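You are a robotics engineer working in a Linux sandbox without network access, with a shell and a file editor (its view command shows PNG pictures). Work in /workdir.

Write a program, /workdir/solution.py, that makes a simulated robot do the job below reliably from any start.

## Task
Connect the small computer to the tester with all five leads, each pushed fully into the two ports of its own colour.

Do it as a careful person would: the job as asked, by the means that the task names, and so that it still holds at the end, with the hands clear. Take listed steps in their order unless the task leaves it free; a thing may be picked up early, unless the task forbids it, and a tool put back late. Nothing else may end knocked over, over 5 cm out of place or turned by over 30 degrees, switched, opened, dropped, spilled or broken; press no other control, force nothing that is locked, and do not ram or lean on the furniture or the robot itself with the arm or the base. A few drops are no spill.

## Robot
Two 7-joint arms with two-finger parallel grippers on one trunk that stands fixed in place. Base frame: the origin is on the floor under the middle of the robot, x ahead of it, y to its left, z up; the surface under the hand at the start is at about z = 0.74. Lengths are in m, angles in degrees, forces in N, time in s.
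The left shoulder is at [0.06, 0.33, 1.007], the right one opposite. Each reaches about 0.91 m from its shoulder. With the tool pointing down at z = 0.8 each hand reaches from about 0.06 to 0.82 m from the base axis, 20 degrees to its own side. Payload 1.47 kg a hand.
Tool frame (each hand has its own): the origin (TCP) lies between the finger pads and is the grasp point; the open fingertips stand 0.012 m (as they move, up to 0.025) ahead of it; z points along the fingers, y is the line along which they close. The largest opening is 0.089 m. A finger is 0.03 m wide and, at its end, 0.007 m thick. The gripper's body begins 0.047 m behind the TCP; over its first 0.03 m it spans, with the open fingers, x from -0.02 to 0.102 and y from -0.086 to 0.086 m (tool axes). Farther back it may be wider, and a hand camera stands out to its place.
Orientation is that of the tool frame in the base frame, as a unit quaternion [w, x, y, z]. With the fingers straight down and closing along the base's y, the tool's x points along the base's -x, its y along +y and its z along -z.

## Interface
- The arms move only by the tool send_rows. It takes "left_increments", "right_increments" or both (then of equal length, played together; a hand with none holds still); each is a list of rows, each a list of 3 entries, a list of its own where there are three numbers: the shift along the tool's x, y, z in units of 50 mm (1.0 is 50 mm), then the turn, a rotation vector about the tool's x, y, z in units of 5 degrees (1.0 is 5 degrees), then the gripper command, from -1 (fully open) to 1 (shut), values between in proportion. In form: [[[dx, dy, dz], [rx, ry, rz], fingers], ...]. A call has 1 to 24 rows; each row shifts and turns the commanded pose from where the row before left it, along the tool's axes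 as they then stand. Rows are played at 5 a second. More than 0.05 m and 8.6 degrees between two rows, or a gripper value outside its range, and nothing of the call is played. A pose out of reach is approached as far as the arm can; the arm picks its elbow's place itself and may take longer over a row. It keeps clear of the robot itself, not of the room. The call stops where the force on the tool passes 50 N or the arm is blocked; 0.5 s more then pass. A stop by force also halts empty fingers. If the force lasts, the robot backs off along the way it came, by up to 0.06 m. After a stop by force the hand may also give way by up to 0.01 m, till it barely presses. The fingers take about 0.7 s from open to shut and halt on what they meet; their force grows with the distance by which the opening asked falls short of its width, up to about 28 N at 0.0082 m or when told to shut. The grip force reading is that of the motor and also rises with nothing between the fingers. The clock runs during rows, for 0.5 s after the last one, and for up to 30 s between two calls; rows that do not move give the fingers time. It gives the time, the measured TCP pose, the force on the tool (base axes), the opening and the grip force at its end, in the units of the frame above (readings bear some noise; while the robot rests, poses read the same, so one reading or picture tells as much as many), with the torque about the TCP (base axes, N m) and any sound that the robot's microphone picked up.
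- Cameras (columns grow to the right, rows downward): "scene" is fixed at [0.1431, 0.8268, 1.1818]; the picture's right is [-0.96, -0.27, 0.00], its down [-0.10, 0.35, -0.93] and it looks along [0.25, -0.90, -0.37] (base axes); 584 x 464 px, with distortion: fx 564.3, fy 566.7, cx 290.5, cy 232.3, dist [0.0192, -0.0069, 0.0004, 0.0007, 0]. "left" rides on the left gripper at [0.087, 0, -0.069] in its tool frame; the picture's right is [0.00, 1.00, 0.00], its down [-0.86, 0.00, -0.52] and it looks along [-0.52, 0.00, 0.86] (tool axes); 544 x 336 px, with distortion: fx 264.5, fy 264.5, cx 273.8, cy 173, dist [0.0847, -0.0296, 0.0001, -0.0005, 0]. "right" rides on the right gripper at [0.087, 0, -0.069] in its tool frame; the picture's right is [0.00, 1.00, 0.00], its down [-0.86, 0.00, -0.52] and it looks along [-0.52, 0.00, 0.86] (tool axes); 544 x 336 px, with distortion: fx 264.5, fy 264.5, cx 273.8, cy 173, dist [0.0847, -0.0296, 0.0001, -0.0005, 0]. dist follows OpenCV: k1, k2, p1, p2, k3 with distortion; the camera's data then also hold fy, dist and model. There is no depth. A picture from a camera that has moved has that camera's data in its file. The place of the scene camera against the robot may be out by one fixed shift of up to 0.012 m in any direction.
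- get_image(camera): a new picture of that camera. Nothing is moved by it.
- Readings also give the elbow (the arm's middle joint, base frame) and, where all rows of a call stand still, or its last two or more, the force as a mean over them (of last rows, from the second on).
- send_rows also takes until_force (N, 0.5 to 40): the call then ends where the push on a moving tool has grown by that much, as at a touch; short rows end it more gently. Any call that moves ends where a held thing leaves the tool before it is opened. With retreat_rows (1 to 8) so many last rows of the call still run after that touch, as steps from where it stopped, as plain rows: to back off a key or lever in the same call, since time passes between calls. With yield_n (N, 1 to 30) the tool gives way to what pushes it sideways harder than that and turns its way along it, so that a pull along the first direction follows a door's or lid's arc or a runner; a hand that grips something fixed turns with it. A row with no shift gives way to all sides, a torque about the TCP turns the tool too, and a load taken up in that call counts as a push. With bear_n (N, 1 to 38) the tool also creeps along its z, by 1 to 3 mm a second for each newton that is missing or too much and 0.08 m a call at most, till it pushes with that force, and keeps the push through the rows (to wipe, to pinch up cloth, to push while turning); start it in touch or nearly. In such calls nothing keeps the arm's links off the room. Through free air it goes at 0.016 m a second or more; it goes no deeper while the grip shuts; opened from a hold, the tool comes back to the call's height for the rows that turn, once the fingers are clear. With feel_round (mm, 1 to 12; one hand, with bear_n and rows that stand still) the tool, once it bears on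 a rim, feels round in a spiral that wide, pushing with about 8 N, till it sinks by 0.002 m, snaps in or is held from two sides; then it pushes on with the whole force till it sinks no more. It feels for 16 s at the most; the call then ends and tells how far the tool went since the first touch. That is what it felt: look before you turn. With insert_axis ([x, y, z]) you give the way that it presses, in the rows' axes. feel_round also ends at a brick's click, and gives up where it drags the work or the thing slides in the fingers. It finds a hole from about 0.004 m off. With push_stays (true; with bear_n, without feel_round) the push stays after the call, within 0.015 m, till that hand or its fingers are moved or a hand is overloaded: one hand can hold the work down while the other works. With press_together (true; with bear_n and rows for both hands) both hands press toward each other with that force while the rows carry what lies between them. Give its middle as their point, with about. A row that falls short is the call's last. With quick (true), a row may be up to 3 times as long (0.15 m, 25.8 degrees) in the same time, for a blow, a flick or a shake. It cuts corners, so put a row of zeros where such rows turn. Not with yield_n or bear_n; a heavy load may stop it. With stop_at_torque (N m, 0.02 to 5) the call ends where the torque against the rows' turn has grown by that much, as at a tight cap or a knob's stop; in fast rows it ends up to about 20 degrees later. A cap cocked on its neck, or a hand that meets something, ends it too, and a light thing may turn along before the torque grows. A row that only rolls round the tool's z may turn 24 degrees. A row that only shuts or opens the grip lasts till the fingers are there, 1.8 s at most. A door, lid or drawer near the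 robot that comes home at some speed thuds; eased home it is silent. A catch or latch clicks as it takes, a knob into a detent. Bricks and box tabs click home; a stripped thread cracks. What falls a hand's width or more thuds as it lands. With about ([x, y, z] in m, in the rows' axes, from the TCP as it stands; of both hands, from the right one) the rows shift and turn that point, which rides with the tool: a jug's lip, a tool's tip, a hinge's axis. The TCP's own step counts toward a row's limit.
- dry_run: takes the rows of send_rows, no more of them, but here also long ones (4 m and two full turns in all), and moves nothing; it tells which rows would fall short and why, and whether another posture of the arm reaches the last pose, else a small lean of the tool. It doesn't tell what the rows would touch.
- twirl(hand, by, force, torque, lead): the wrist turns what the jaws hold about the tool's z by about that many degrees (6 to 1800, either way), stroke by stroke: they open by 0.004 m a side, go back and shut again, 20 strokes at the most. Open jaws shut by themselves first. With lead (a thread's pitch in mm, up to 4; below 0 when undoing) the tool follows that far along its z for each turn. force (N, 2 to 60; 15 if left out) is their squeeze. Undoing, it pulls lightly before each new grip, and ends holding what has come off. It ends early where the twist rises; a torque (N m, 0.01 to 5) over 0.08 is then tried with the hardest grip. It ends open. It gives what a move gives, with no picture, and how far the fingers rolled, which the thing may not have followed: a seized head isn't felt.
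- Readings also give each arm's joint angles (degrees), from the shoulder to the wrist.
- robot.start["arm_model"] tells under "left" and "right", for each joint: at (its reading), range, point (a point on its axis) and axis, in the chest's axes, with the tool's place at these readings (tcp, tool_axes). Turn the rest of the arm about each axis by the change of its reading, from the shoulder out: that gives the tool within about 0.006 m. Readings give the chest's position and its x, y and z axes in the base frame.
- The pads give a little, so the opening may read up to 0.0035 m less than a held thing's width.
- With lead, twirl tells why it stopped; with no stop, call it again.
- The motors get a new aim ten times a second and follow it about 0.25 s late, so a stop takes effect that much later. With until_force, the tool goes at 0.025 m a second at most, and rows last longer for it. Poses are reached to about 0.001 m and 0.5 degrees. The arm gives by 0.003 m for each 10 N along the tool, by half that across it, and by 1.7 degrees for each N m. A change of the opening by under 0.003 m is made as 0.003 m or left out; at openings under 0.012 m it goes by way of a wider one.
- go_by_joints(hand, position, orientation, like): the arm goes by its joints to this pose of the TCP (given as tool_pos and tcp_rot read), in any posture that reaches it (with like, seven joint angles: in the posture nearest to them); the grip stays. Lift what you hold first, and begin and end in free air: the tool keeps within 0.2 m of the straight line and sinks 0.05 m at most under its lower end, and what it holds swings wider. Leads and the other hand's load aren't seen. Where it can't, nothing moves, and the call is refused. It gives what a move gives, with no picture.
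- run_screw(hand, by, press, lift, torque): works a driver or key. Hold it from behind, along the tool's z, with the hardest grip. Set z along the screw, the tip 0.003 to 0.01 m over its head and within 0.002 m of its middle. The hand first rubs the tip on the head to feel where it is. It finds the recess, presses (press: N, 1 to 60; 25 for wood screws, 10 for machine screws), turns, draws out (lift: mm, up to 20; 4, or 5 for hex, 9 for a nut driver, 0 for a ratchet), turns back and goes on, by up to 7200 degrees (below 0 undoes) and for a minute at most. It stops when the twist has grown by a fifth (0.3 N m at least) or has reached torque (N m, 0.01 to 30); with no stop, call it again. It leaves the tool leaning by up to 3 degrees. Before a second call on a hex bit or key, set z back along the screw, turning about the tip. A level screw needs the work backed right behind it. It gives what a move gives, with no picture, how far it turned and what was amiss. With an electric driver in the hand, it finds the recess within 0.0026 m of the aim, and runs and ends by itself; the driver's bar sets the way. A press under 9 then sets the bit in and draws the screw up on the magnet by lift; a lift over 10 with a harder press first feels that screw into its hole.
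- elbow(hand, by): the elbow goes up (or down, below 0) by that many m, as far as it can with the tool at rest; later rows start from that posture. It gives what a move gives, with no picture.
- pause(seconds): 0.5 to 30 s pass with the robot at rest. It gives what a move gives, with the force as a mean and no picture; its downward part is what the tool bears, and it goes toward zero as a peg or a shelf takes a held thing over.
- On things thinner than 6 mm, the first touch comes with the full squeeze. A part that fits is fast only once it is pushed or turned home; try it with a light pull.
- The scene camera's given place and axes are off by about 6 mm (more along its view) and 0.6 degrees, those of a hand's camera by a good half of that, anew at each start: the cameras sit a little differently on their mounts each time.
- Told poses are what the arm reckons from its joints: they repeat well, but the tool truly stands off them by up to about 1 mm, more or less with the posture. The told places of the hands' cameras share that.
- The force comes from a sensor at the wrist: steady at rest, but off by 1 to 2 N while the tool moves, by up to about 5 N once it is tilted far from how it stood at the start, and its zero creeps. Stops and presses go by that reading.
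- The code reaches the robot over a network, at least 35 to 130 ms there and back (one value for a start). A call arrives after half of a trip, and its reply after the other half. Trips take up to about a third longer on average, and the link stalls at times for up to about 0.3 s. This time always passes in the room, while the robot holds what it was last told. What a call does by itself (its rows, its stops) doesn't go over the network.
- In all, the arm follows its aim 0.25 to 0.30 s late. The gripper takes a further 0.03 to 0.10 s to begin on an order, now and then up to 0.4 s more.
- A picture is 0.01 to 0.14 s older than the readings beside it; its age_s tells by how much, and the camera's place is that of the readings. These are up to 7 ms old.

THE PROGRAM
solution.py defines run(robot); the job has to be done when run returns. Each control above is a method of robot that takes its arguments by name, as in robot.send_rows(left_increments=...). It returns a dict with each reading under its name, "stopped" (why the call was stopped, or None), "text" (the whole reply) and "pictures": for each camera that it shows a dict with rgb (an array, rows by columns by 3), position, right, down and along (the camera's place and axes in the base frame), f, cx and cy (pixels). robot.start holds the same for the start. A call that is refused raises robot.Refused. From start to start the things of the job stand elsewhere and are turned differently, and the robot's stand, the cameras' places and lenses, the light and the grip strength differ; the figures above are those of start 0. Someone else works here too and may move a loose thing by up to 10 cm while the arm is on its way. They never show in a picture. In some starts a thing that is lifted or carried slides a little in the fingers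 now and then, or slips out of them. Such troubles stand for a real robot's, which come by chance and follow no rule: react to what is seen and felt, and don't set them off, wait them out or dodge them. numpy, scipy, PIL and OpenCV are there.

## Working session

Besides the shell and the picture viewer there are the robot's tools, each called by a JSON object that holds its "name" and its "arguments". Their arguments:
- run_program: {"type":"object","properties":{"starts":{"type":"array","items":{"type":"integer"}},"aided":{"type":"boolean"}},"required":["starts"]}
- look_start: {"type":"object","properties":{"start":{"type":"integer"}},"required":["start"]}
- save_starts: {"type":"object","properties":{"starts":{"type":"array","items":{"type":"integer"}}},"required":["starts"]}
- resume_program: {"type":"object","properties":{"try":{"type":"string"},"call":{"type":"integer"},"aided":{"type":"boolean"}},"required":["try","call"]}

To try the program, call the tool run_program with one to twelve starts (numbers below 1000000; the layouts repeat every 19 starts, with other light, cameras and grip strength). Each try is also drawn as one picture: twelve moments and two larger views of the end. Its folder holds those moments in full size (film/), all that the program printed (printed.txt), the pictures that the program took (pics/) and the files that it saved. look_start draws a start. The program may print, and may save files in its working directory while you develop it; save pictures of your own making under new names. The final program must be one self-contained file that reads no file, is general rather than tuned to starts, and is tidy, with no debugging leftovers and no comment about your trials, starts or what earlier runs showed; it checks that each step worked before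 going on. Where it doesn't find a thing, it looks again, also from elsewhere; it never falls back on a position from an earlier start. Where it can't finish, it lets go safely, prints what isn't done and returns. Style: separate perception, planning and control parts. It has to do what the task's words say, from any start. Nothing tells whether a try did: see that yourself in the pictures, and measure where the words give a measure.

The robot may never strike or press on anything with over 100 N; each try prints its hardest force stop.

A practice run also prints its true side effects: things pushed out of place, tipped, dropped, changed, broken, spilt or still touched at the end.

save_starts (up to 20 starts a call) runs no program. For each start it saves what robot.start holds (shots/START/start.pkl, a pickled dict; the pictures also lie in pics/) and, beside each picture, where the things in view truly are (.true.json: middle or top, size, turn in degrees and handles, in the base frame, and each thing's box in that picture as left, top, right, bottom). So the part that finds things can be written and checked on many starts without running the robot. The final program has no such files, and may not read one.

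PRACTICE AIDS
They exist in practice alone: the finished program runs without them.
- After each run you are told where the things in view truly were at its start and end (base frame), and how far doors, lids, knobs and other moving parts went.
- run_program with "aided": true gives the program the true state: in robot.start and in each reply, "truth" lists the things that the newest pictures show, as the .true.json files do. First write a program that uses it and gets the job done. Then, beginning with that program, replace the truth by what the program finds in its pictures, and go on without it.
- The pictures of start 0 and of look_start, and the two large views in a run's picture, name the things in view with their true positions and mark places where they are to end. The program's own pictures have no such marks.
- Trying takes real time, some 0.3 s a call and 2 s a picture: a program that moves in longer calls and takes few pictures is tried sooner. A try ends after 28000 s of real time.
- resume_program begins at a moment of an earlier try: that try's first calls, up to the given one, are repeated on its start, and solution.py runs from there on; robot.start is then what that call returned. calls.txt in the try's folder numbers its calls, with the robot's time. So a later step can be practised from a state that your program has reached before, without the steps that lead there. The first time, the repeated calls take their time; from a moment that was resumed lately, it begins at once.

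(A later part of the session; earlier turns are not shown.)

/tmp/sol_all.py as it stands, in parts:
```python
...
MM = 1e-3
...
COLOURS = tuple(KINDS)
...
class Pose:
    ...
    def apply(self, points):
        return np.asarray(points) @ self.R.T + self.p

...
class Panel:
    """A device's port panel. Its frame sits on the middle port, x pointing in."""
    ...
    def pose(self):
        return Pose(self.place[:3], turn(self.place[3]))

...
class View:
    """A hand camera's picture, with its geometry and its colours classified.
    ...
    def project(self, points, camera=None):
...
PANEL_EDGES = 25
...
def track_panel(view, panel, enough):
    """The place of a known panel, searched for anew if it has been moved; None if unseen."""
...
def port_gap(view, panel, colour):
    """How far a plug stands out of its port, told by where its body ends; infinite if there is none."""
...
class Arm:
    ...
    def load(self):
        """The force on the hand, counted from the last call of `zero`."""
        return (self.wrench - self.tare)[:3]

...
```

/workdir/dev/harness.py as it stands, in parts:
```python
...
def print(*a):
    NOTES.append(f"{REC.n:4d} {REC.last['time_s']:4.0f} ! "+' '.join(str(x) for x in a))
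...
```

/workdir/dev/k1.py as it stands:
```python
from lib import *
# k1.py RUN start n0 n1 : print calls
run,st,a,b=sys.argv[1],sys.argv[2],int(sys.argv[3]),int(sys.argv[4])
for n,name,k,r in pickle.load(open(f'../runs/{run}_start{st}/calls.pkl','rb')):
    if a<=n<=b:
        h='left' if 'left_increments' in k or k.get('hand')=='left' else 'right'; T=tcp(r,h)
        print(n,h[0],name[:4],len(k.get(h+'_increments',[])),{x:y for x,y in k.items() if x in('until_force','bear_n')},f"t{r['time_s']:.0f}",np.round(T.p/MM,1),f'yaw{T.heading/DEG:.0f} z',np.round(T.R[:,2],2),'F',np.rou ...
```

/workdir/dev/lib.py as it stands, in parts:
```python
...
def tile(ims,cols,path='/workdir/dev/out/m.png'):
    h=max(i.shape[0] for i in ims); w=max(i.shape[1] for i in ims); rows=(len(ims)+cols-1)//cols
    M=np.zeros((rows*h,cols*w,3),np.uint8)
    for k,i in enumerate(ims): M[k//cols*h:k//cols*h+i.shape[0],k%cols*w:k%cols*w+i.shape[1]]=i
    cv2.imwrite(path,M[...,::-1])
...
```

```bash
cd /workdir; cat src/e_plan.py
```

```text
# ==============================================================================
# Planning
# ==============================================================================

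def looking_at(point, distance, yaw, tilt):
    """The tool pose that puts a point in the middle of the hand camera's picture."""
    axes = tool_axes(yaw, tilt)
    return Pose(point - axes @ CAMERA_IN_TOOL.apply([0.0, 0.0, distance]), axes)


def panel_search_poses(side):
    return [Pose(np.array([x, side * y, 0.99]), tool_axes(side * yaw * DEG, 12 * DEG))
            for x, y, yaw in ((0.36, 0.18, 0), (0.3, 0.3, 10), (0.46, 0.16, -15), (0.3, 0.16, 0))]


def calibration_poses(panel, side):
    """Looks at a panel from directions different enough to tell the camera's mount."""
    return [looking_at(panel.pose.p, distance, panel.place[3] + side * yaw * DEG, tilt * DEG)
            for distance, yaw, tilt in ((0.26, 5, -5), (0.23, 42, 22), (0.23, -27, 22))]


def survey_poses(panel, side):
    """Looks down at the mat, from the likeliest places on."""
    spots = ((-0.13, 0.06), (-0.13, 0.28), (-0.13, -0.16), (-0.24, 0.16), (-0.02, 0.2))
    points = panel.pose.apply([[ahead, side * aside, -PORT_HEIGHT] for ahead, aside in spots])
    points[:, 0] = np.maximum(points[:, 0], 0.33)
    return [looking_at(point, 0.3, side * 90 * DEG, -22 * DEG) for point in points]


def inspection_poses(panel, side):
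    """Looks at the plugs in a panel, steeply enough to tell how deep they sit."""
    return [looking_at(panel.pose.apply([-0.02, side * aside, 0.0]), 0.24,
                       panel.place[3] + side * yaw * DEG, tilt * DEG)
            for aside, yaw, tilt in ((0.0, 0, -12), (0.03, 30, -5), (-0.03, -20, -5))]


def parking_pose(side):
    return Pose(np.array([0.38, side * 0.42, 1.0]), tool_axes(side * 30 * DEG))


# ---- Room for the hand -------------------------------------------------------

def surface_points(corners, spacing=9 * MM):
    """Points all over a six-sided solid, given by its corners in the order of `grid`."""
    cube = corners.reshape(2, 2, 2, 3)
    counts = [int(np.linalg.norm(np.diff(cube, axis=k), axis=-1).max() / spacing) + 2
              for k in range(3)]
    shares = grid(*(np.linspace(0, 1, count) for count in counts))
    shares = shares[(shares % 1 == 0).any(axis=1)]
    a, b, c = (np.c_[1 - shares[:, k], shares[:, k]] for k in range(3))
    return np.einsum("ni,nj,nk,ijkd->nd", a, b, c, cube)


@lru_cache(maxsize=None)
def hand_points(opening_mm):
    """Points on the hand in the tool frame: fingers, body, plug box and camera."""
    body = [box_corners([-21, -52, -77], [21, 52, -47]), box_corners([-38, -52, -160], [38, 52, -82]),
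            box_corners([-57, -18, -125], [-30, 18, -82]), box_corners([68, -20, -100], [104, 20, -52])]
    solids = finger_solids(opening_mm * MM) + [corners * MM for corners in body]
    return np.vstack([surface_points(corners) for corners in solids])


def clearance(points, panels):
    """How far points keep from the devices and from what is seated in them."""
    least = np.inf
    for panel in panels:
        local = panel.pose.inverse().apply(points)
        boxes = [panel.case()]
        for colour in panel.seated:
            y, half = (panel.colours.index(colour) - 2) * PORT_PITCH, KINDS[colour].width / 2
            boxes.append(([-BODY_LENGTH - 2 * BOOT_LENGTH, y - half, -PORT_HEIGHT],
                          [0.0, y + half, KINDS[colour].height / 2]))
        for low, high in boxes:
            least = min(least, np.maximum(low - local, local - high).max(axis=1).min())
    return least


def hand_clearance(tool, opening, panels):
    return clearance(tool.apply(hand_points(int(np.ceil(opening / MM)))), panels)


def wrist_allows(tool, side):
    """Whether the wrist can turn the hand to a pose's yaw at that place."""
    inward = np.arctan2(SHOULDER_Y - side * tool.p[1], tool.p[0] - SHOULDER_X)
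    outward = wrap(side * tool.heading, WRIST_MIDDLE)
    return abs(outward - WRIST_MIDDLE) < 175 * DEG and -15 * DEG < outward + inward < 355 * DEG


# ---- Grasps ------------------------------------------------------------------

GRASP_TILT = 4 * DEG
GRASP_SETBACK = 6 * MM
TIP_GAP = 1.2 * MM
RAKE_GAP = 0.6 * MM
MEETING_TILT = 70 * DEG
WORKING_GAP = 80 * MM  # from a wall, for a square grasp


@dataclass
class Grasp:
    """A way to get at a plug: the fingers land on the mat, then slide along it.

    A "square" grasp holds the body so that the plug can be pushed in, a "pinch"
    holds the body or the cord in any way, and a "rake" draws the cord away
    from a wall with shut fingers.
    """

    plug: Plug
    style: str
    landing: Pose
    opening: float
    cost: float
    slide: np.ndarray = field(default_factory=lambda: np.zeros(3))

    @property
    def tool(self):
        return self.landing.shifted(self.slide)


def standing_on_mat(point, axes, opening, gap):
    """The tool pose with the fingers round a point and their lowest corner near the mat."""
    half = opening / 2 + FINGER_THICKNESS
    corners = grid([-FINGER_HALF_WIDTH + 2 * MM, FINGER_HALF_WIDTH - 2 * MM], [-half, half],
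                   [FINGER_REACH]) @ axes.T
    height = TABLE_Z + gap - corners[:, 2].min()
    depth = (point[2] - height) / axes[2, 2]
    return Pose(point - depth * axes[:, 2], axes)


def clutter_cost(view, clutter, tool, opening, ahead=0.0):
    """The area of other leads in the way: it counts most between the fingers.

    ahead is how far the plug sticks out in front of them.
    """
    half = opening / 2 + FINGER_THICKNESS
    spots = grid(np.arange(-FINGER_HALF_WIDTH - ahead, FINGER_HALF_WIDTH + MM / 2, MM),
                 np.arange(-half, half + MM / 2, MM), [FINGER_REACH])
    inner, beside = abs(spots[:, 1]) < opening / 2, spots[:, 0] >= -FINGER_HALF_WIDTH
    weights = np.where(beside, np.where(inner, 2.0, 0.5), 0.5 * inner)
    points = tool.apply(spots) * [1, 1, 0] + UP * (TABLE_Z + 3 * MM)
    return float(weights @ ramp(sample(clutter, view.project(points)), 0.3, 0.7))


def square_pose(plug, opening, back=0.0, aside=0.0):
    point = plug.pose.apply([-FINGER_HALF_WIDTH - GRASP_SETBACK - back, aside, 0.0])
    return standing_on_mat(point, tool_axes(plug.pose.heading, GRASP_TILT), opening, TIP_GAP)


def square_grasps(view, clutter, plug):
    """Straight down on the body, or from beyond the tip, sweeping crossing cords back."""
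    sticks_out = GRASP_SETBACK + plug.kind.tip_length
    for slack, aside in ((4, 0), (3, 0), (2, 0), (3, 1.2), (3, -1.2)):
        opening = plug.kind.width + 2 * slack * MM
        for back in (0, 2, 4):
            tool = square_pose(plug, opening, back * MM, aside * MM)
            cost = clutter_cost(view, clutter, tool, opening, sticks_out)
            yield Grasp(plug, "square", tool, opening, cost + 4 * back + 3 * (4 - slack + abs(aside)))
    opening, unsafe = plug.kind.width + 7 * MM, np.maximum(clutter, hidden_mask(view, []))
    for sweep in np.arange(12, 55, 6) * MM:
        landing, slide = square_pose(plug, opening, -sweep), -sweep * plug.pose.R[:, 0]
        cost = 2 * clutter_cost(view, unsafe, landing, opening, max(sticks_out - sweep, 0.0))
        yield Grasp(plug, "square", landing, opening, cost + 15 + 0.5 * sweep / MM, slide)


def stretches(plug):
    """Parts of a lead as long as a finger is wide, from the plug on.

    Each is given as a cost, points on its axis, its heading, width and height.
    """
    kind = plug.kind
    for cost, middle in ((0, -BODY_LENGTH / 2), (6, -2 * MM)):
        points = plug.pose.apply(grid(middle + np.array([0.015, 0.0, -0.015]), [0.0], [0.0]))
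        yield cost, points, plug.pose.heading, kind.width, kind.height
    for k in range(3, len(plug.cord) - 3):
        points = plug.cord[k - 3:k + 4]
        x, y, _ = points[0] - points[-1]
        yield 10 + 3 * k, points, np.arctan2(y, x), kind.cord, kind.cord


def pinches(view, clutter, plug, parts=None):
    """Fingers round the body or the cord, with the hand either way round."""
    for cost, points, heading, width, height in parts or stretches(plug):
        is_body = height > 6 * MM
        opening, gap = width + 9 * MM, TIP_GAP if is_body else -1.5 * MM
        for flip, tilt in grid([0, 1], np.arange(-36, 37, 9) if is_body else [0]):
            axes = tool_axes(heading + flip * np.pi, tilt * DEG)
            tool = standing_on_mat(points.mean(axis=0), axes, opening, gap)
            awkward = 20 * flip + 1.5 * abs(tilt)
            yield Grasp(plug, "pinch", tool, opening,
                        70 + cost + awkward + clutter_cost(view, clutter, tool, opening))


def tugs(views, plug, found, side):
    """Pinches anywhere on a lead's cord, the nearer to the plug the better."""
    clutters = [clutter_map(view, plug) for view in views]
    for middle, heading in found:
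        k = np.argmin([np.linalg.norm(view.project(middle) - view.centre) for view in views])
        outward = heading if side > 0 else heading - np.pi
        cost = 0.4 * np.linalg.norm(middle - plug.middle) / MM
        yield from pinches(views[k], clutters[k], plug,
                           [(cost, middle[None], outward, plug.kind.cord, plug.kind.cord)])


def rake_gap(width, height, lean):
    """How far from a lead's axis leaning fingers can reach the mat; None if they would ride over it."""
    sine, cosine = np.sin(lean), np.cos(lean)
    step_out, step_up = FINGER_STEP @ [[cosine, -sine], [sine, cosine]] + [0.0, RAKE_GAP]
    if step_up > height + 0.3 * MM:
        return width / 2 + 0.8 * height * np.tan(lean)
    if step_up < 0.52 * height:
        return width / 2 + step_out + 0.8 * (height - step_up) * np.tan(lean)
    return None


def rakes(view, clutter, plug, panels):
    """Shut fingers, leaning away from a wall, set down between it and the lead."""
    parts = list(stretches(plug))
    for cost, points, heading, width, height in parts[:14] + parts[14:50:3]:
        stroke = max(WORKING_GAP - clearance(points, panels), 25 * MM) + min(0.5 * cost, 40) * MM
        for skew, lean, spare, flip in grid([0, -12, 12], [22, 27, 32, 38], [2.5, 1], [0, 1]):
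            gap = rake_gap(width, height, lean * DEG)
            if gap is None:
                continue
            yaw = heading + skew * DEG + flip * np.pi
            across = turn(yaw)[:, 1]
            sign = max((1, -1), key=lambda s: clearance(points + s * 0.02 * across, panels))
            out, middle = sign * across, points.mean(axis=0)
            edge = middle + (((points - middle) @ out).min() - gap - spare * MM) * out
            axes = tool_axes(yaw, 0.0, -sign * lean * DEG)
            low_edge = axes @ [0.0, sign * FINGER_THICKNESS, FINGER_REACH]
            landing = Pose(edge * [1, 1, 0] + UP * (TABLE_Z + RAKE_GAP) - low_edge, axes)
            awkward = 0.4 * (lean + abs(skew)) - 3 * spare + 20 * flip
            yield Grasp(plug, "rake", landing, 0.0,
                        80 + 0.5 * cost + awkward + 0.5 * clutter_cost(view, clutter, landing, 0.0),
                        (stroke + gap) * out)


def cheapest(grasps, side, panels, tried):
    """The best of the grasps that the hand has room for, shunning those tried in vain."""
    def cost(grasp):
        alike = [np.linalg.norm(old.landing.p - grasp.landing.p) < 12 * MM
                 for old in tried if old.style == grasp.style]
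        return grasp.cost + 25 * len(alike) + 40 * sum(alike)

    for grasp in sorted(grasps, key=cost):
        if all(wrist_allows(pose, side) and hand_clearance(pose, grasp.opening, panels) > 3 * MM
               for pose in (grasp.landing, grasp.tool)):
            return replace(grasp, cost=cost(grasp))
    return None


def best_grasp(view, plug, side, panels, tried):
    clutter = clutter_map(view, plug)
    grasps = [*square_grasps(view, clutter, plug), *pinches(view, clutter, plug)]
    if clearance(plug.cord[:12], panels) < WORKING_GAP:
        grasps += rakes(view, clutter, plug, panels)
    return cheapest(grasps, side, panels, tried)


def centred_in_hand(tool, plug):
    """A plug's pose in the tool frame, once the fingers have closed on it."""
    held = tool.inverse() @ plug.pose
    ahead = held.R[:, 0] * [1, 0, 1] / np.hypot(held.R[0, 0], held.R[2, 0])
    across = np.array([0.0, 1.0, 0.0])
    return Pose(held.p * [1, 0, 1], np.c_[ahead, across, np.cross(ahead, across)])


def axis_rise(kind, gripped_width):
    """How much higher the axis of a rolled plug lay above the mat than that of a flat one."""
    standing = np.interp(gripped_width, [kind.height, kind.diagonal], [kind.width, kind.diagonal])
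    return (standing - kind.height) / 2


def meeting_pose(panels, colour, side):
    """The tool pose in which a hand holds a plug up for the other hand."""
    x, y, _ = np.mean([panel.port(colour).p for panel in panels], axis=0)
    point = np.array([np.clip(x - 0.08, 0.42, 0.5), np.clip(y, -0.1, 0.1), TABLE_Z + 0.15])
    inward = np.arctan2(SHOULDER_Y - side * point[1], point[0] - SHOULDER_X)
    return Pose(point, tool_axes(-0.7 * side * inward, MEETING_TILT))


def tip_pose(plug_pose, roll):
    """Fingers round a plug's metal tip from ahead, rolled about the plug's axis."""
    return plug_pose @ Pose(np.array([FINGER_REACH + 3 * MM, 0.0, 0.0]),
                            turn(roll=roll) @ tool_axes(0.0, -90 * DEG))


def roll_needed(kind, body_width, tip_width):
    """How far to roll a plug to lay it flat, given the widths felt at its body and its tip."""
    if body_width < kind.height + 0.6 * MM or tip_width < kind.tip_height + 0.8 * MM:
        return 90 * DEG
    return 0.0 if abs(tip_width - kind.tip_width) < 0.35 * MM else 45 * DEG


# ---- Order and places --------------------------------------------------------

def sidedness(plug, side, panels):
    """How plainly a plug is the end of its lead that belongs on a side; below 0 if it is not."""
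    if any(plug.colour in panel.seated for panel in panels):
        return np.inf
    between_devices = np.mean([panel.place[1] for panel in panels])
    return side * (plug.middle[1] - between_devices + 0.15 * np.sin(plug.pose.heading))


def covering(plug, port, side):
    """How likely the cord from a port is to come to lie on a loose plug, from 0 to 1."""
    ahead, aside, _ = port.inverse().apply(plug.middle)
    return ramp(side * aside, 0.06, 0.0) * ramp(ahead, -0.24, -0.16)


def next_grasp(grasps, panel, side):
    """The grasp to make now: an easy one, whose cord will not get in the way of the others.

    The grasps are given in the order of their ports, from the inner end on.
    """
    def cost(rank):
        grasp = grasps[rank]
        total = grasp.cost + 4 * rank
        if grasp.style == "square":
            port, plugged = panel.port(grasp.plug.colour), [replace(panel, seated={grasp.plug.colour})]
            for other in grasps[:rank] + grasps[rank + 1:]:
                blocked = hand_clearance(other.landing, other.opening, plugged) < 3 * MM
                total += (100 + other.cost) * blocked
                total += (35 if other.style == "square" else 150) * covering(other.plug, port, side)
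        return total

    return grasps[min(range(len(grasps)), key=cost)]


def into_working_area(points, panels):
    """The nearest points in front of the devices that are well inside the bench's edges."""
    x, y = np.mean([panel.place[:2] for panel in panels], axis=0)
    return np.clip(points, [x - 0.21, y - 0.33, -np.inf], [x - 0.05, y + 0.33, np.inf])


def tug_end(tool, plug, panels):
    """Where to take a pinched cord, to draw its plug toward the middle of the mat."""
    middle = np.mean([panel.pose.apply([-0.2, 0.0, 0.0]) for panel in panels], axis=0)
    way = (middle - plug.middle) * [1, 1, 0]
    point = into_working_area(tool.p + 0.11 * way / np.linalg.norm(way), panels)
    return setting_down(Pose(point, tool.R), 20 * MM, panels).shifted(UP * PORT_HEIGHT)


def distance_to_lines(point, starts, end):
    """How far a point is from the straight lines that run from each start to the end."""
    ways = end - starts
    shares = np.clip(((point - starts) * ways).sum(axis=1) / ((ways ** 2).sum(axis=1) + 1e-9), 0, 1)
    return np.linalg.norm(starts + shares[:, None] * ways - point, axis=1)


def clear_place(views, plug, held, others, side, panels):
    """A pose nearby in which a plug lies free and handy, its cord slack and off the other plugs."""
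    step, xs, ys = 2.5 * MM, np.arange(0.2, 0.75, 2.5 * MM), np.arange(-0.55, 0.55, 2.5 * MM)
    cells = grid(xs, ys, [TABLE_Z + 2 * MM]).reshape(len(xs), len(ys), 3)
    room = room_map(views, plug.colour, panels, cells).astype(np.float32)
    yaw = side * np.clip(wrap(side * plug.pose.heading, 90 * DEG), 40 * DEG, 130 * DEG)
    spots = grid(np.arange(0.29, 0.62, 0.01), np.arange(-0.46, 0.461, 0.01), [plug.middle[2]])
    hands = spots + (lying_pose(np.zeros(3), yaw) @ held.inverse()).p
    along = spots[:, None] + np.outer([-20 * MM, 0.0, 20 * MM], turn(yaw)[:, 0])
    free = sample(room, (along[..., 1::-1] - [ys[0], xs[0]]) / step).min(axis=1)
    length = np.linalg.norm(spots - plug.middle, axis=1)
    cost = length + 8 * np.maximum(28 * MM - free, 0) + 3 * np.maximum(25 * MM - length, 0)
    for points in (spots, hands):
        cost += 20 * np.linalg.norm(points - into_working_area(points, panels), axis=1)
    for other in others:
        passing = distance_to_lines(other.middle, spots, plug.cord[:45][-1])
        cost += 6 * np.maximum(32 * MM - passing, 0)
    for panel in panels:
        if plug.colour in panel.seated:
            anchor = panel.port(plug.colour).apply([-BODY_LENGTH - 4 * BOOT_LENGTH, 0.0, 0.0])
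            cost += 20 * np.maximum(np.linalg.norm(spots - anchor, axis=1) - CORD_LENGTH + 0.02, 0)
    opening = plug.kind.width + 8 * MM
    for spot in spots[np.argsort(cost)]:
        placed = Plug(plug.colour, lying_pose(spot, yaw))
        if (clearance(spot[None], panels) > WORKING_GAP
                and hand_clearance(square_pose(placed, opening), opening, panels) > 12 * MM
                and hand_clearance(placed.pose @ held.inverse(), opening, panels) > 3 * MM):
            return placed.pose
    return plug.pose


def setting_down(tool, opening, panels):
    """The nearest tool pose on the mat, toward the robot, at which the hand has room."""
    floor = Pose(tool.p * [1, 1, 0] + UP * (TABLE_Z + FINGER_REACH + 2.5 * MM), tool.R)
    poses = (floor.shifted([-back, 0.0, 0.0]) for back in np.arange(0.0, 0.3, 0.02))
    return next((pose for pose in poses if hand_clearance(pose, opening, panels) > 0), floor)


# ---- Cords caught under a device ---------------------------------------------

def is_caught(plug, panel):
    """Whether a plug's cord runs under a device."""
    bare = [replace(panel, seated=set())]
    gaps = np.array([clearance(point[None], bare) for point in plug.cord])
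    return gaps.min() < 2.5 * MM or gaps[-1] < 6 * MM


def tipping_pose(panel):
    """Shut fingers against a panel, near the middle of its upper edge."""
    height = panel.height - PORT_HEIGHT - 20 * MM + FINGER_REACH
    return Pose(panel.pose.apply([-FINGER_HALF_WIDTH, 0.0, height]), tool_axes(panel.place[3]))


def peeling_way(tool, panel, side):
    """Waypoints that draw a cord from under a device: low, to pass beneath its feet, then up."""
    inward, outward = panel.pose.R[:, 0], side * panel.pose.R[:, 1]
    room = np.clip((tool.p - panel.pose.p) @ inward + 0.17, 0.0, 0.13)
    lifted = tool.shifted(14 * MM * UP)
    drawn = lifted.shifted(10 * MM * outward - room * inward)
    return [lifted, drawn, drawn.shifted(0.06 * UP - 0.04 * inward)]


# ---- Ways --------------------------------------------------------------------

SAFE_Z = TABLE_Z + TESTER_HEIGHT + 2 * FINGER_REACH


def between(start, end, side, step):
    """Poses from start to end; the yaw goes the way round that the wrist allows."""
    first, last = (wrap(pose.heading, side * WRIST_MIDDLE) for pose in (start, end))
    upright = turn(-first) @ start.R
    bend = Rotation.from_matrix(upright.T @ turn(-last) @ end.R).as_rotvec()
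    angle = abs(last - first) + np.linalg.norm(bend)
    count = int(np.ceil(max(np.linalg.norm(end.p - start.p) / step, angle / (8.4 * DEG), 1)))
    return [Pose(start.p + share * (end.p - start.p),
                 turn(first + share * (last - first)) @ upright
                 @ Rotation.from_rotvec(share * bend).as_matrix())
            for share in np.arange(1, count + 1) / count]


def raised(pose, z):
    """The pose, lifted to the height z if it is lower."""
    return pose.shifted(UP * max(z - pose.p[2], 0.0))


def way_over(start, end):
    """Waypoints that cross above everything on the table."""
    return [raised(start, SAFE_Z), raised(end, SAFE_Z), end]


def carrying_way(start, end, side, held, panels):
    """Waypoints for a hand with a plug: low if there is room, so that the cord stays slack."""
    points = np.r_[hand_points(20), held.apply([[14 * MM, 0, 0], [0, 0, 0], [-40 * MM, 0, 0]])]
    lifted = raised(start, end.p[2])
    drawn_back = lifted.shifted([min(end.p[0] - 0.02 - start.p[0], 0.0), 0.0, 0.0])
    needed = min(12 * MM, clearance(lifted.apply(points), panels) - MM)
    for way in ([lifted, end], [lifted, drawn_back, end]):
        poses = [pose for a, b in zip(way, way[1:]) for pose in between(a, b, side, 20 * MM)]
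        if min(clearance(pose.apply(points), panels) for pose in poses) > needed:
            return way
    return way_over(start, end)


def close_look_pose(tool, opening, panels):
    """A look at a grasp from just above it, with the fingers out of the picture's way."""
    ahead = turn(tool.heading)[:, 0] * 45 * MM
    pose = tool.shifted(ahead + UP * 75 * MM)
    return pose if hand_clearance(pose, opening, panels) > 10 * MM else raised(pose, SAFE_Z)


def before_port(port, kind, held, gap, above=0.0):
    """The tool pose that holds a plug in line with a port, its tip a gap from the panel."""
    return port.advanced(x=-kind.tip_length - gap, z=above) @ held.inverse()
```

View /workdir/dev/out/m.png

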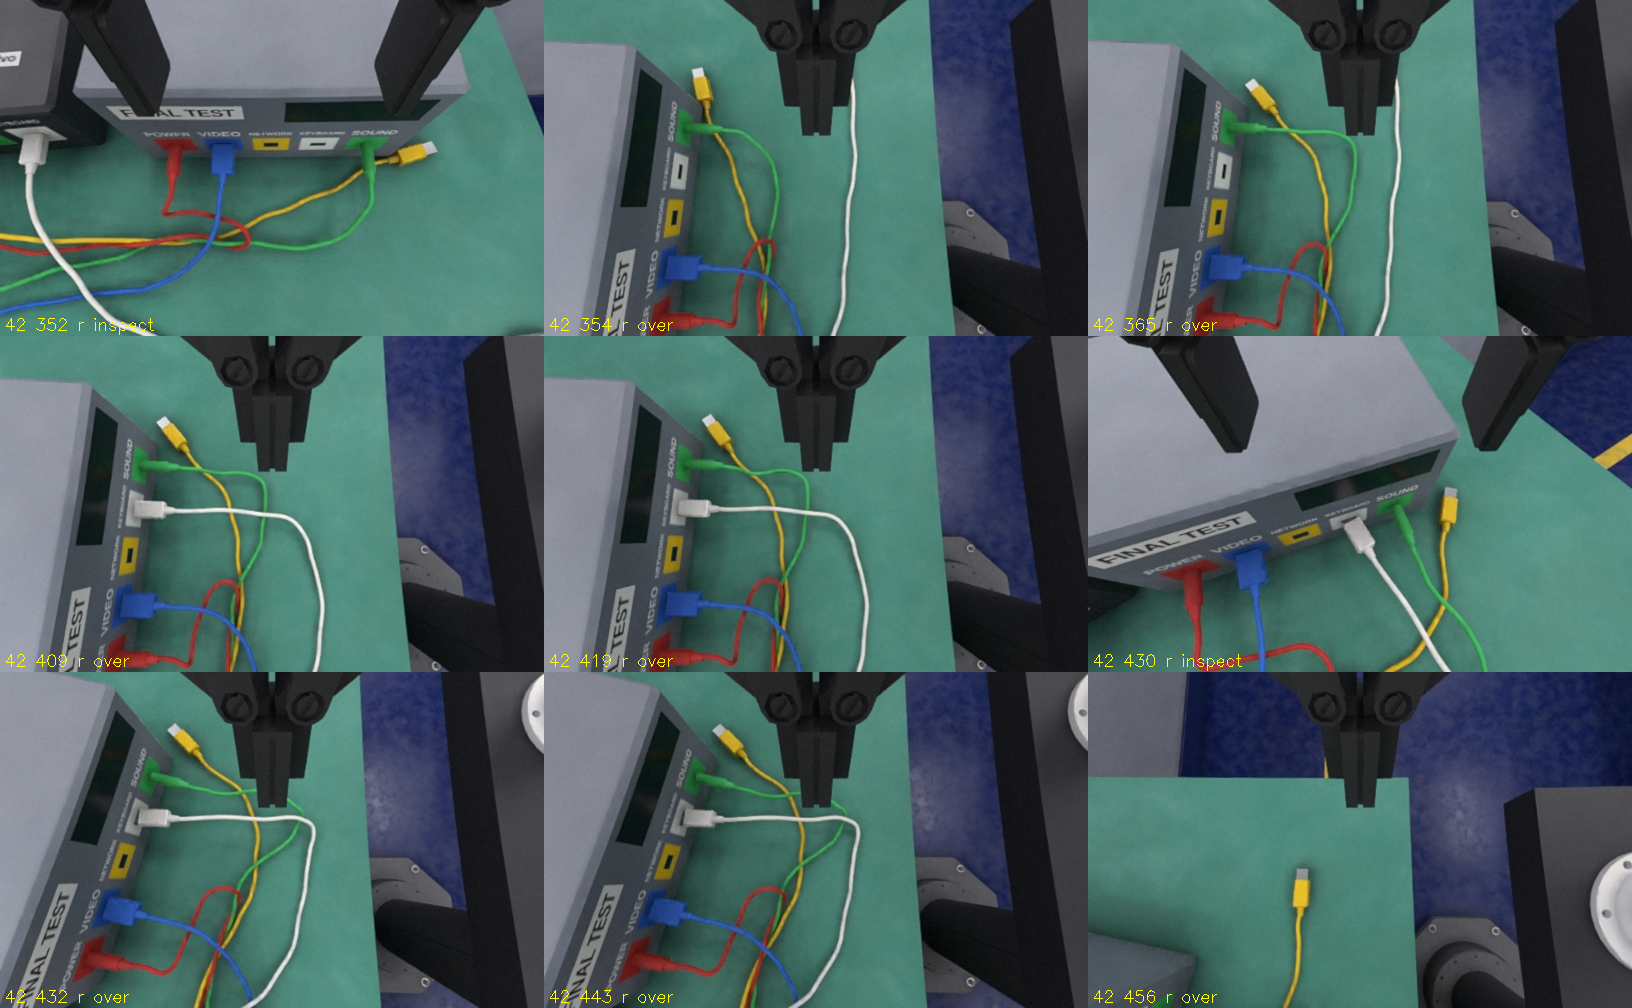

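```bash
cd /workdir/dev; python k1.py 024 42 418 431 260
```

```text
418 r send 13 {} t661 [ 435.5 -258.5  939.6] yaw-90 z [ 0.    0.38 -0.93] F [ 0.2  0.2 -0.5] T [ 0.03  0.03 -0.02] w0.0 
420 r send 6 {} t663 [ 427.3 -478.2  939.5] yaw-90 z [ 0.    0.38 -0.93] F [0.2 0.2 0. ] T [ 0.01  0.02 -0.01] w0.0 
422 r send 9 {} t666 [ 454.8 -223.3  830.9] yaw-78 z [ 0.36  0.07 -0.93] F [ 0.   0.4 -0.2] T [-0.04 -0.02 -0.04] w0.0 
423 r send 3 {} t668 [ 473.6 -219.1  784. ] yaw-78 z [ 0.37  0.08 -0.93] F [ 0.5 -0.1 -0.4] T [0.04 0.04 0.  ] w0.0 
424 r send 7 {'until_force': 4} t670 [ 480.8 -218.1  765.8] yaw-78 z [ 0.37  0.08 -0.93] F [ 0.3  0.8 -0.2] T [-0.11  0.03 -0.04] w0.0 
425 r send 8 {'until_force': 8} t674 [ 407.8 -234.5  768.4] yaw-78 z [ 0.38  0.08 -0.92] F [3.9 0.9 0.4] T [-0.02 -0.08  0.  ] w0.0 stopped in row 8 (right hand): the force on the tool changed by as much as was asked; the commanded pose now lies on the row's line, as far along as the tool got
426 r send 9 {} t678 [ 399.3 -232.4  903.4] yaw-78 z [ 0.38  0.09 -0.92] F [ 21.1  15.9 -20.8] T [ 0.44 -0.3   0.06] w0.0 
427 r send 14 {} t682 [ 539.3 -195.7  918.9] yaw-2 z [-0.21  0.   -0.98] F [ 0.6  0.2 -0.3] T [-0.02  0.09 -0.01] w88.7 
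429 r send 6 {} t684 [ 524.5 -212.2  920. ] yaw-32 z [-0.07  0.05 -1.  ] F [0.5 0.6 0.1] T [-0.08  0.07 -0.01] w88.7 
431 r send 10 {} t688 [ 407.2 -201.9  939.9] yaw-90 z [-0.    0.38 -0.93] F [0.4 0.3 0.4] T [-0.05  0.04 -0.01] w0.0 
```

```bash
cd /workdir/dev; ls ../runs/024_start42 | head -20; cat k1.py; sed -n 1,80p harness.py; grep -n "heard" ../runs/024_start42/notes.txt | head; cat src_024/c_panel.py | sed -n 120,175p
```

```text
calls.pkl
calls.txt
film
film.png
log.pkl
notes.txt
pics
printed.txt
solution.py
from lib import *
# k1.py RUN start n0 n1 : print calls
run,st,a,b=sys.argv[1],sys.argv[2],int(sys.argv[3]),int(sys.argv[4])
for n,name,k,r in pickle.load(open(f'../runs/{run}_start{st}/calls.pkl','rb')):
    if a<=n<=b:
        h='left' if 'left_increments' in k or k.get('hand')=='left' else 'right'; T=tcp(r,h)
        print(n,h[0],name[:4],len(k.get(h+'_increments',[])),{x:y for x,y in k.items() if x in('until_force','bear_n')},f"t{r['time_s']:.0f}",np.round(T.p/MM,1),f'yaw{T.heading/DEG:.0f} z',np.round(T.R[:,2],2),'F',np.round(r[h+'_force'],1),'T',np.round(r[h+'_torque'],2),f"w{r[h+'_width']/MM:.1f}",(r['stopped'] or '')[:int(sys.argv[5]) if len(sys.argv)>5 else 18])

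# ---- dev harness ----
import pickle, time as _time, traceback
np.set_printoptions(precision=2,suppress=True,linewidth=170)
NOTES=[]
CAP_CALLS,CAP_TIME,CAP_REAL,T0=900,1500,2700,_time.time()
class Capped(BaseException): pass
def note(w,*a):
    NOTES.append(f"{REC.n:4d} {REC.last['time_s']:4.0f} {w.arm.hand[0]} "+' '.join(str(x) for x in a).replace('np.float64',''))
_print=print
def print(*a):
    NOTES.append(f"{REC.n:4d} {REC.last['time_s']:4.0f} ! "+' '.join(str(x) for x in a))
class Recorder:
    def __init__(s,robot):
        s._r=robot; s.start=robot.start; s.Refused=robot.Refused; s.log=[]; s.n=0; s.last=robot.start; s.tag=''; s.calls=[]
    def __getattr__(s,name):
        f=getattr(s._r,name)
        def call(**k):
            if s.n>=CAP_CALLS or s.last['time_s']>CAP_TIME or _time.time()-T0>CAP_REAL: raise Capped()
            r=f(**k); s.n+=1
            if name=='get_image':
                s.log.append(dict(n=s.n,cam=k['camera'],tag=s.tag,picture=r['pictures'][k['camera']],truth=r.get('truth'),
                    readings={a:b for a,b in s.last.items() if a not in('pictures','truth','arm_model')}))
            else:
                s.last=r; s.calls.append((s.n,name,k,{a:b for a,b in r.items() if a not in('pictures','truth','arm_model')}))
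                h=[l for l in r['text'].splitlines() if l.startswith('heard') and 'snap' not in l]
                if h: print(h)
            return r
        return call
REC=None
_run=run
def run(robot):
    global REC
    REC=Recorder(robot)
    try: _run(REC)
    except (Exception,Capped): print(traceback.format_exc()[-700:].replace(chr(10)," | "))
    finally:
        pickle.dump(REC.log,open('log.pkl','wb')); pickle.dump(REC.calls,open('calls.pkl','wb')); open('notes.txt','w').write('\n'.join(NOTES)+'\n')
        _print(sum(' ! ' in n for n in NOTES)-1,'setbacks;',NOTES[-1][:200])
            return edge_misfit(view, Pose(v[:3], turn(v[3])), view.camera, edges) + v[4]

        values = robust_fit(misfit, values, expected, np.array([0.1, 0.1, height_spread, 1, 1]),
                            reach / 6)
    return values[:4], int((abs(misfit(values)) < 0.6).sum())


def fit_mount(views, panel):
    """Calibrate a hand camera on a panel and on its own open fingers.

    Returns the mount, the panel's place and the share of edge points that agree.
    """
    maps = [patch_maps(view) for view in views]
    darkness = [-np.log(view.light) for view in views]
    values = expected = np.r_[np.zeros(6), panel.place, 0.0, np.zeros(3 * len(views))]
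    spread = np.r_[[12 * MM] * 3, [1.5 * DEG] * 3, 0.1, 0.1, 5 * MM, 1.0, 1.0,
                   [0.6 * MM] * (3 * len(views))]

    def cameras(v):
        """The arm stands a little off its told pose, differently in each view."""
        return [view.mounted(v[:6]).shifted(off) for view, off in zip(views, v[11:].reshape(-1, 3))]

    for reach, pad_reach in ((10, 0), (7, 0), (4, 14), (4, 8), (2.5, 4), (2.5, 2.5)):
        trial = replace(panel, place=values[6:10])
        patches = [patch_edges(view, view_maps, trial, camera, reach)
                   for view, view_maps, camera in zip(views, maps, cameras(values))]
        pads = np.vstack([measure_edges(view, dark, view.tool, view.mounted(values[:6]),
                                        pad_reach, *pad_outline())
                          for view, dark in zip(views, darkness)] if pad_reach else [np.zeros(7)])

        def misfit(v):
            return np.concatenate(
                [edge_misfit(view, Pose(v[6:9], turn(v[9])), camera, edges) + v[10]
                 for view, camera, edges in zip(views, cameras(v), patches)]
                + [edge_misfit(views[0], views[0].tool, views[0].mounted(v[:6]), pads)])

        values = robust_fit(misfit, values, expected, spread, max(reach, pad_reach) / 6)
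    sought = len(views) * (len(patch_outline()[0]) + len(pad_outline()[0]))
    return values[:6], values[6:10], (abs(misfit(values)) < 0.6).sum() / sought


def track_panel(view, panel, enough):
    """The place of a known panel, searched for anew if it has been moved; None if unseen."""
    place, agreeing = fit_panel(view, panel, 1 * MM)
    if agreeing < enough or np.linalg.norm(place[:2] - panel.place[:2]) > 5 * MM:
        fits = [fit_panel(view, found, 1 * MM) for found in find_panels(view)
                if found.colours == panel.colours]
        place, agreeing = max(fits + [(place, agreeing)], key=lambda fit: fit[1])
    return on_table(place) if agreeing >= enough else None


def on_table(place):
    """A fitted place with the height that the ports have on the table."""
    return np.array([place[0], place[1], TABLE_Z + PORT_HEIGHT, place[3]])
```

```bash
cd /workdir/dev; cat ../runs/024_start42/printed.txt | cut -c1-250 | head -60; grep -n "def port_gap" -A48 ../src/d_plug.py; grep -n "SEATED_GAP" ../src/*.py | head -3
```

```text
5 setbacks;  504  807 ! All five leads are connected.
295:def port_gap(view, panel, colour):
296-    """How far a plug stands out of its port, told by where its body ends; infinite if there is none."""
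297-    own = view.grey * ramp(view.light, 0.6, 0.85) if colour == "white" else view.colour[colour]
298-    xs, ys = np.arange(-18, -52, -0.5) * MM, np.linspace(-0.6, 0.6, 15) * KINDS[colour].width
299-    points = panel.port(colour).apply(grid(xs, ys, [0.0])).reshape(len(xs), len(ys), 3)
300-    widths = 1.2 * sample(own.astype(np.float32), view.project(points)).mean(axis=1)
301-    if widths[:16].mean() < 0.6:
302-        return np.inf
303-    return -xs[4 + np.argmax(widths[:-8] - widths[8:])] - BODY_LENGTH - 1 * MM
304-
305-
../src/d_plug.py:4:SEATED_GAP = 2.8 * MM
../src/h_job.py:116:        limits = {colour: SEATED_GAP if colour in panel.doubted else np.inf
```

```bash
cd /workdir/dev; cat t7.py | head -30; cat lib.py; cat v3.py
```

```text
from lib import *
def load(run,st,n0,n1,cam):
    L=pickle.load(open(f'../runs/{run}_start{st}/log.pkl','rb')); S=[e for e in L if e['tag']=='state'][0]; P=[Panel(*p) for p in S['panels']]
    return [View(e['picture'],S['mounts'][cam=='right'],0.0) for e in L if e['tag']=='over' and e['cam']==cam and n0<=e['n']<=n1],P
if __name__=='__main__':
  ims=[]
  for st,n0,n1,colour,seated in ((17,638,649,'blue',{'red','white','green'}),(4,626,630,'yellow',{'red','white','green','blue'})):
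    V,P=load('017',st,n0,n1,'right'); P[1].seated=seated; t=time.time()
    found=find_stretches(V,colour,P); far=P[0].port(colour).p
    pl=[p for v in V for p in find_plugs(v,P,[colour])]
    plug=pl[0] if pl else Plug(colour,lying_pose(max((m for m,_ in found),key=lambda p:np.linalg.norm(p-far)),0))
    g=cheapest(tugs(V,plug,found,-1),-1,P,[]); print(len(V),len(found),plug.middle,g and (g.cost,g.tool.p,g.tool.heading/DEG,tug_end(g.tool,plug,P).p),time.time()-t)
    v=V[2] if st==17 else V[0]; im=np.ascontiguousarray(v.rgb.astype(np.uint8))
    for m,h in found:
        a,b=v.project([m-.012*turn(h)[:,0],m+.012*turn(h)[:,0]]).astype(int); cv2.line(im,tuple(a),tuple(b),(255,0,255),1)
    ims.append(im[::-1,::-1])
  tile(ims,2)
import glob, pickle, json, time, sys
src=''.join(open(f).read() for f in sorted(glob.glob('/workdir/src/*.py')))
open('/tmp/sol_all.py','w').write(src)
sys.path.insert(0,'/tmp')
from sol_all import *
np.set_printoptions(precision=2,suppress=True,linewidth=170)
def start(i): return pickle.load(open(f'/workdir/shots/{i}/start.pkl','rb'))
def truth(i):
    th={}
    for f in glob.glob(f'/workdir/shots/{i}/pics/*.true.json'):
        for t in json.load(open(f))['things']: th[(t['name'],tuple(t['centre']))]=t
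    return list(th.values())
def tile(ims,cols,path='/workdir/dev/out/m.png'):
    h=max(i.shape[0] for i in ims); w=max(i.shape[1] for i in ims); rows=(len(ims)+cols-1)//cols
    M=np.zeros((rows*h,cols*w,3),np.uint8)
    for k,i in enumerate(ims): M[k//cols*h:k//cols*h+i.shape[0],k%cols*w:k%cols*w+i.shape[1]]=i
    cv2.imwrite(path,M[...,::-1])
def tcp(r,h):
    w,x,y,z=r[h+'_tcp_rot']; return Pose(np.array(r[h+'_tool_pos']),Rotation.from_quat([x,y,z,w]).as_matrix())
def surveys():
    out={}
    for d in glob.glob('/workdir/runs/00[89]_*')+glob.glob('/workdir/runs/010_*'):
        L=pickle.load(open(d+'/log.pkl','rb'))
        if L[-1]['tag']=='state': out[int(d.split('start')[1])]=L
    return dict(sorted(out.items()))
def overlay(v,rgb,items,centre,half=36,sc=6,gamma=1):
    c=np.round(v.project(centre)).astype(int)-half
    im=window((255*(np.asarray(rgb)/255)**gamma).astype(np.uint8),c,2*half); im=cv2.resize(im,None,fx=sc,fy=sc,interpolation=cv2.INTER_CUBIC)
    for colour,pose,col in items:
        for part in ('body','boot','tip'):
            q=(v.project(pose.apply(PARTS[colour][part]))-c+.5)*sc-.5
            cv2.polylines(im,[cv2.convexHull(np.round(q).astype(np.int32))],True,col,1)
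    return im
def true_pose(x):
    k=KINDS[x['name'].split()[0]]
    return Pose(np.array(x['centre'],float),turn((x['yaw']+90)*DEG)).advanced(x=(BODY_LENGTH-k.tip_length)/2)
from lib import *
# v3.py run cols colour start:tag[:k] ... : zoomed crops round the plug nearest to the fingers
run,cols,colour=sys.argv[1],int(sys.argv[2]),sys.argv[3]; ims=[]
for a in sys.argv[4:]:
    st,tag,*k=a.split(':'); L=[e for e in pickle.load(open(f'../runs/{run}_start{st}/log.pkl','rb')) if 'picture' in e]
    es=[e for e in L if e['n']>=int(tag)][:1] if tag.isdigit() else [e for e in L if e['tag'].startswith(tag)]
    if k: es=[es[int(j)] for j in k[0].split(',')]
    for e in es:
        v=View(e['picture'],np.zeros(6)); t=cv2.GaussianBlur(v.colour[colour].astype(np.float32),(0,0),7); t[:,:170]=0; t[:,-170:]=0
        y,x=np.unravel_index(t.argmax(),t.shape); h=45 if e['tag'].startswith(('close','over')) else 60
        im=window(np.asarray(e['picture']['rgb']),(x-h,y-h),2*h)[::-1,::-1]; im=cv2.resize(im,(220,220),interpolation=cv2.INTER_CUBIC)
        cv2.putText(im,f"{st} {e['n']} {e['tag'][:5]}",(4,214),0,.5,(255,255,255),1); ims.append(im)
tile(ims,cols)
```

```bash
cd /workdir/dev; cat > g1.py <<'E'
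from lib import *
# g1.py RUN starts: gaps in the last inspection pictures
run=sys.argv[1]; ims=[]
for st in sys.argv[2:]:
    L=pickle.load(open(f'../runs/{run}_start{st}/log.pkl','rb')); S=[e for e in L if e['tag']=='state'][0]; P=[Panel(*p) for p in S['panels']]
    for k,cam in enumerate(('left','right')):
        es=[e for e in L if e['tag']=='inspect' and e['cam']==cam]
        rows=[]
        for e in es:
            v=View(e['picture'],S['mounts'][k],0.0888); pl=track_panel(v,P[k],2*PANEL_EDGES)
            if pl is None: continue
            P[k].place=pl; rows.append([port_gap(v,P[k],c)/MM for c in COLOURS]); last=v
        R=np.array(rows); 
        print(st,cam[0],' '.join(f"{c[0]}[{np.nanmin(np.where(np.isfinite(R[:,j]),R[:,j],np.nan)):.1f} {np.nanmax(np.where(np.isfinite(R[:,j]),R[:,j],np.nan)):.1f} {R[-1,j]:.1f}]" for j,c in enumerate(COLOURS)))
        c=np.round(last.project(P[k].pose.apply([-0.02,0,0]))).astype(int)
        im=np.asarray(last.rgb).astype(np.uint8)[max(c[1]-45,0):c[1]+45,max(c[0]-135,0):c[0]+135]; im=cv2.resize(im,None,fx=2,fy=2,interpolation=cv2.INTER_CUBIC)
        cv2.putText(im,f"{st} {cam}",(4,14),0,.5,(255,255,255),1); ims.append(im)
tile(ims,4)
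E
python g1.py 024 20 27 28 29 30 34 37 38 42 44 55 51 2>&1 | grep -v -i warn
```

```text
  print(st,cam[0],' '.join(f"{c[0]}[{np.nanmin(np.where(np.isfinite(R[:,j]),R[:,j],np.nan)):.1f} {np.nanmax(np.where(np.isfinite(R[:,j]),R[:,j],np.nan)):.1f} {R[-1,j]:.1f}]" for j,c in enumerate(COLOURS)))
20 l r[-1.0 -0.5 -0.5] y[0.0 0.5 0.5] g[-1.0 0.5 0.0] b[0.0 0.5 0.5] w[-1.0 0.0 -0.5]
20 r r[-1.0 -0.5 -0.5] y[-0.5 0.0 -0.5] g[-1.0 -0.5 -1.0] b[-0.5 0.0 -0.5] w[-0.5 -0.5 -0.5]
27 l r[-1.0 0.0 -0.5] y[-0.5 0.5 0.5] g[-0.5 0.5 -0.5] b[-0.5 0.0 0.0] w[-1.0 -0.5 -1.0]
27 r r[-1.0 -0.5 -0.5] y[-0.5 0.0 0.0] g[19.5 20.0 19.5] b[-0.5 0.0 0.0] w[0.0 0.0 0.0]
28 l r[-0.5 -0.5 -0.5] y[0.0 0.0 0.0] g[-0.5 1.5 1.5] b[0.5 1.0 0.5] w[-0.5 0.0 0.0]
28 r r[-0.5 0.0 0.0] y[0.0 0.5 0.5] g[-0.5 0.0 0.0] b[0.0 0.0 0.0] w[0.0 0.5 0.0]
29 l r[-0.5 0.0 0.0] y[0.0 0.5 0.0] g[-0.5 0.0 0.0] b[0.0 0.5 0.5] w[-0.5 1.0 0.0]
29 r r[-1.0 -0.5 -0.5] y[-0.5 0.0 -0.5] g[-1.0 -0.5 -0.5] b[-0.5 0.0 -0.5] w[0.0 0.5 0.0]
30 l r[-0.5 -0.5 -0.5] y[-0.5 0.0 -0.5] g[-1.0 0.0 0.0] b[-0.5 -0.5 -0.5] w[-1.0 -0.5 -0.5]
30 r r[-1.0 0.5 -0.5] y[-0.5 0.5 0.0] g[-1.0 -0.5 -0.5] b[-0.5 0.0 0.0] w[-1.0 -0.5 -0.5]
34 l r[-0.5 0.0 -0.5] y[0.0 0.5 0.5] g[-0.5 0.0 0.0] b[0.0 0.0 0.0] w[-0.5 0.0 0.0]
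34 r r[-1.0 0.0 -1.0] y[0.0 0.5 0.0] g[-0.5 0.0 0.0] b[-0.5 0.0 -0.5] w[-0.5 -0.5 -0.5]
37 l r[0.0 0.5 0.0] y[0.0 0.5 0.5] g[-0.5 0.0 -0.5] b[0.0 0.0 0.0] w[-0.5 0.0 0.0]
37 r r[-1.0 -0.5 -1.0] y[0.0 0.0 0.0] g[0.0 8.0 0.0] b[-0.5 0.0 0.0] w[0.0 0.0 0.0]
38 l r[-0.5 0.0 -0.5] y[-0.5 0.0 -0.5] g[-0.5 0.5 -0.5] b[0.0 0.5 0.5] w[-0.5 0.0 -0.5]
38 r r[-1.0 -0.5 -0.5] y[-0.5 0.0 0.0] g[-0.5 -0.5 -0.5] b[-0.5 0.0 -0.5] w[-0.5 0.0 -0.5]
42 l r[-0.5 -0.5 -0.5] y[0.0 1.0 1.0] g[-0.5 0.5 0.0] b[-0.5 -0.5 -0.5] w[-1.0 0.0 0.0]
42 r r[-1.0 0.0 -0.5] y[0.0 0.0 0.0] g[-4.5 2.5 2.0] b[-0.5 0.5 0.0] w[-0.5 4.0 2.5]
44 l r[-0.5 0.0 0.0] y[0.0 0.0 0.0] g[-1.0 8.0 0.5] b[-0.5 0.0 0.0] w[-0.5 0.0 0.0]
44 r r[-1.0 0.0 -0.5] y[-0.5 2.0 0.5] g[-1.0 7.5 -1.0] b[-0.5 0.5 0.0] w[-0.5 0.5 0.0]
55 l r[0.0 0.5 0.0] y[-0.5 0.5 0.5] g[-1.0 0.5 0.0] b[0.0 0.0 0.0] w[-1.0 0.0 0.0]
55 r r[-0.5 0.0 0.0] y[0.0 0.0 0.0] g[-1.0 0.0 -0.5] b[-0.5 0.0 0.0] w[-0.5 0.0 -0.5]
51 l r[-0.5 -0.5 -0.5] y[0.0 0.5 0.5] g[0.0 8.0 0.0] b[0.0 0.0 0.0] w[-0.5 0.0 0.0]
51 r r[-1.0 -0.5 -1.0] y[0.0 0.5 0.0] g[nan nan inf] b[nan nan inf] w[-1.0 0.0 0.0]
```

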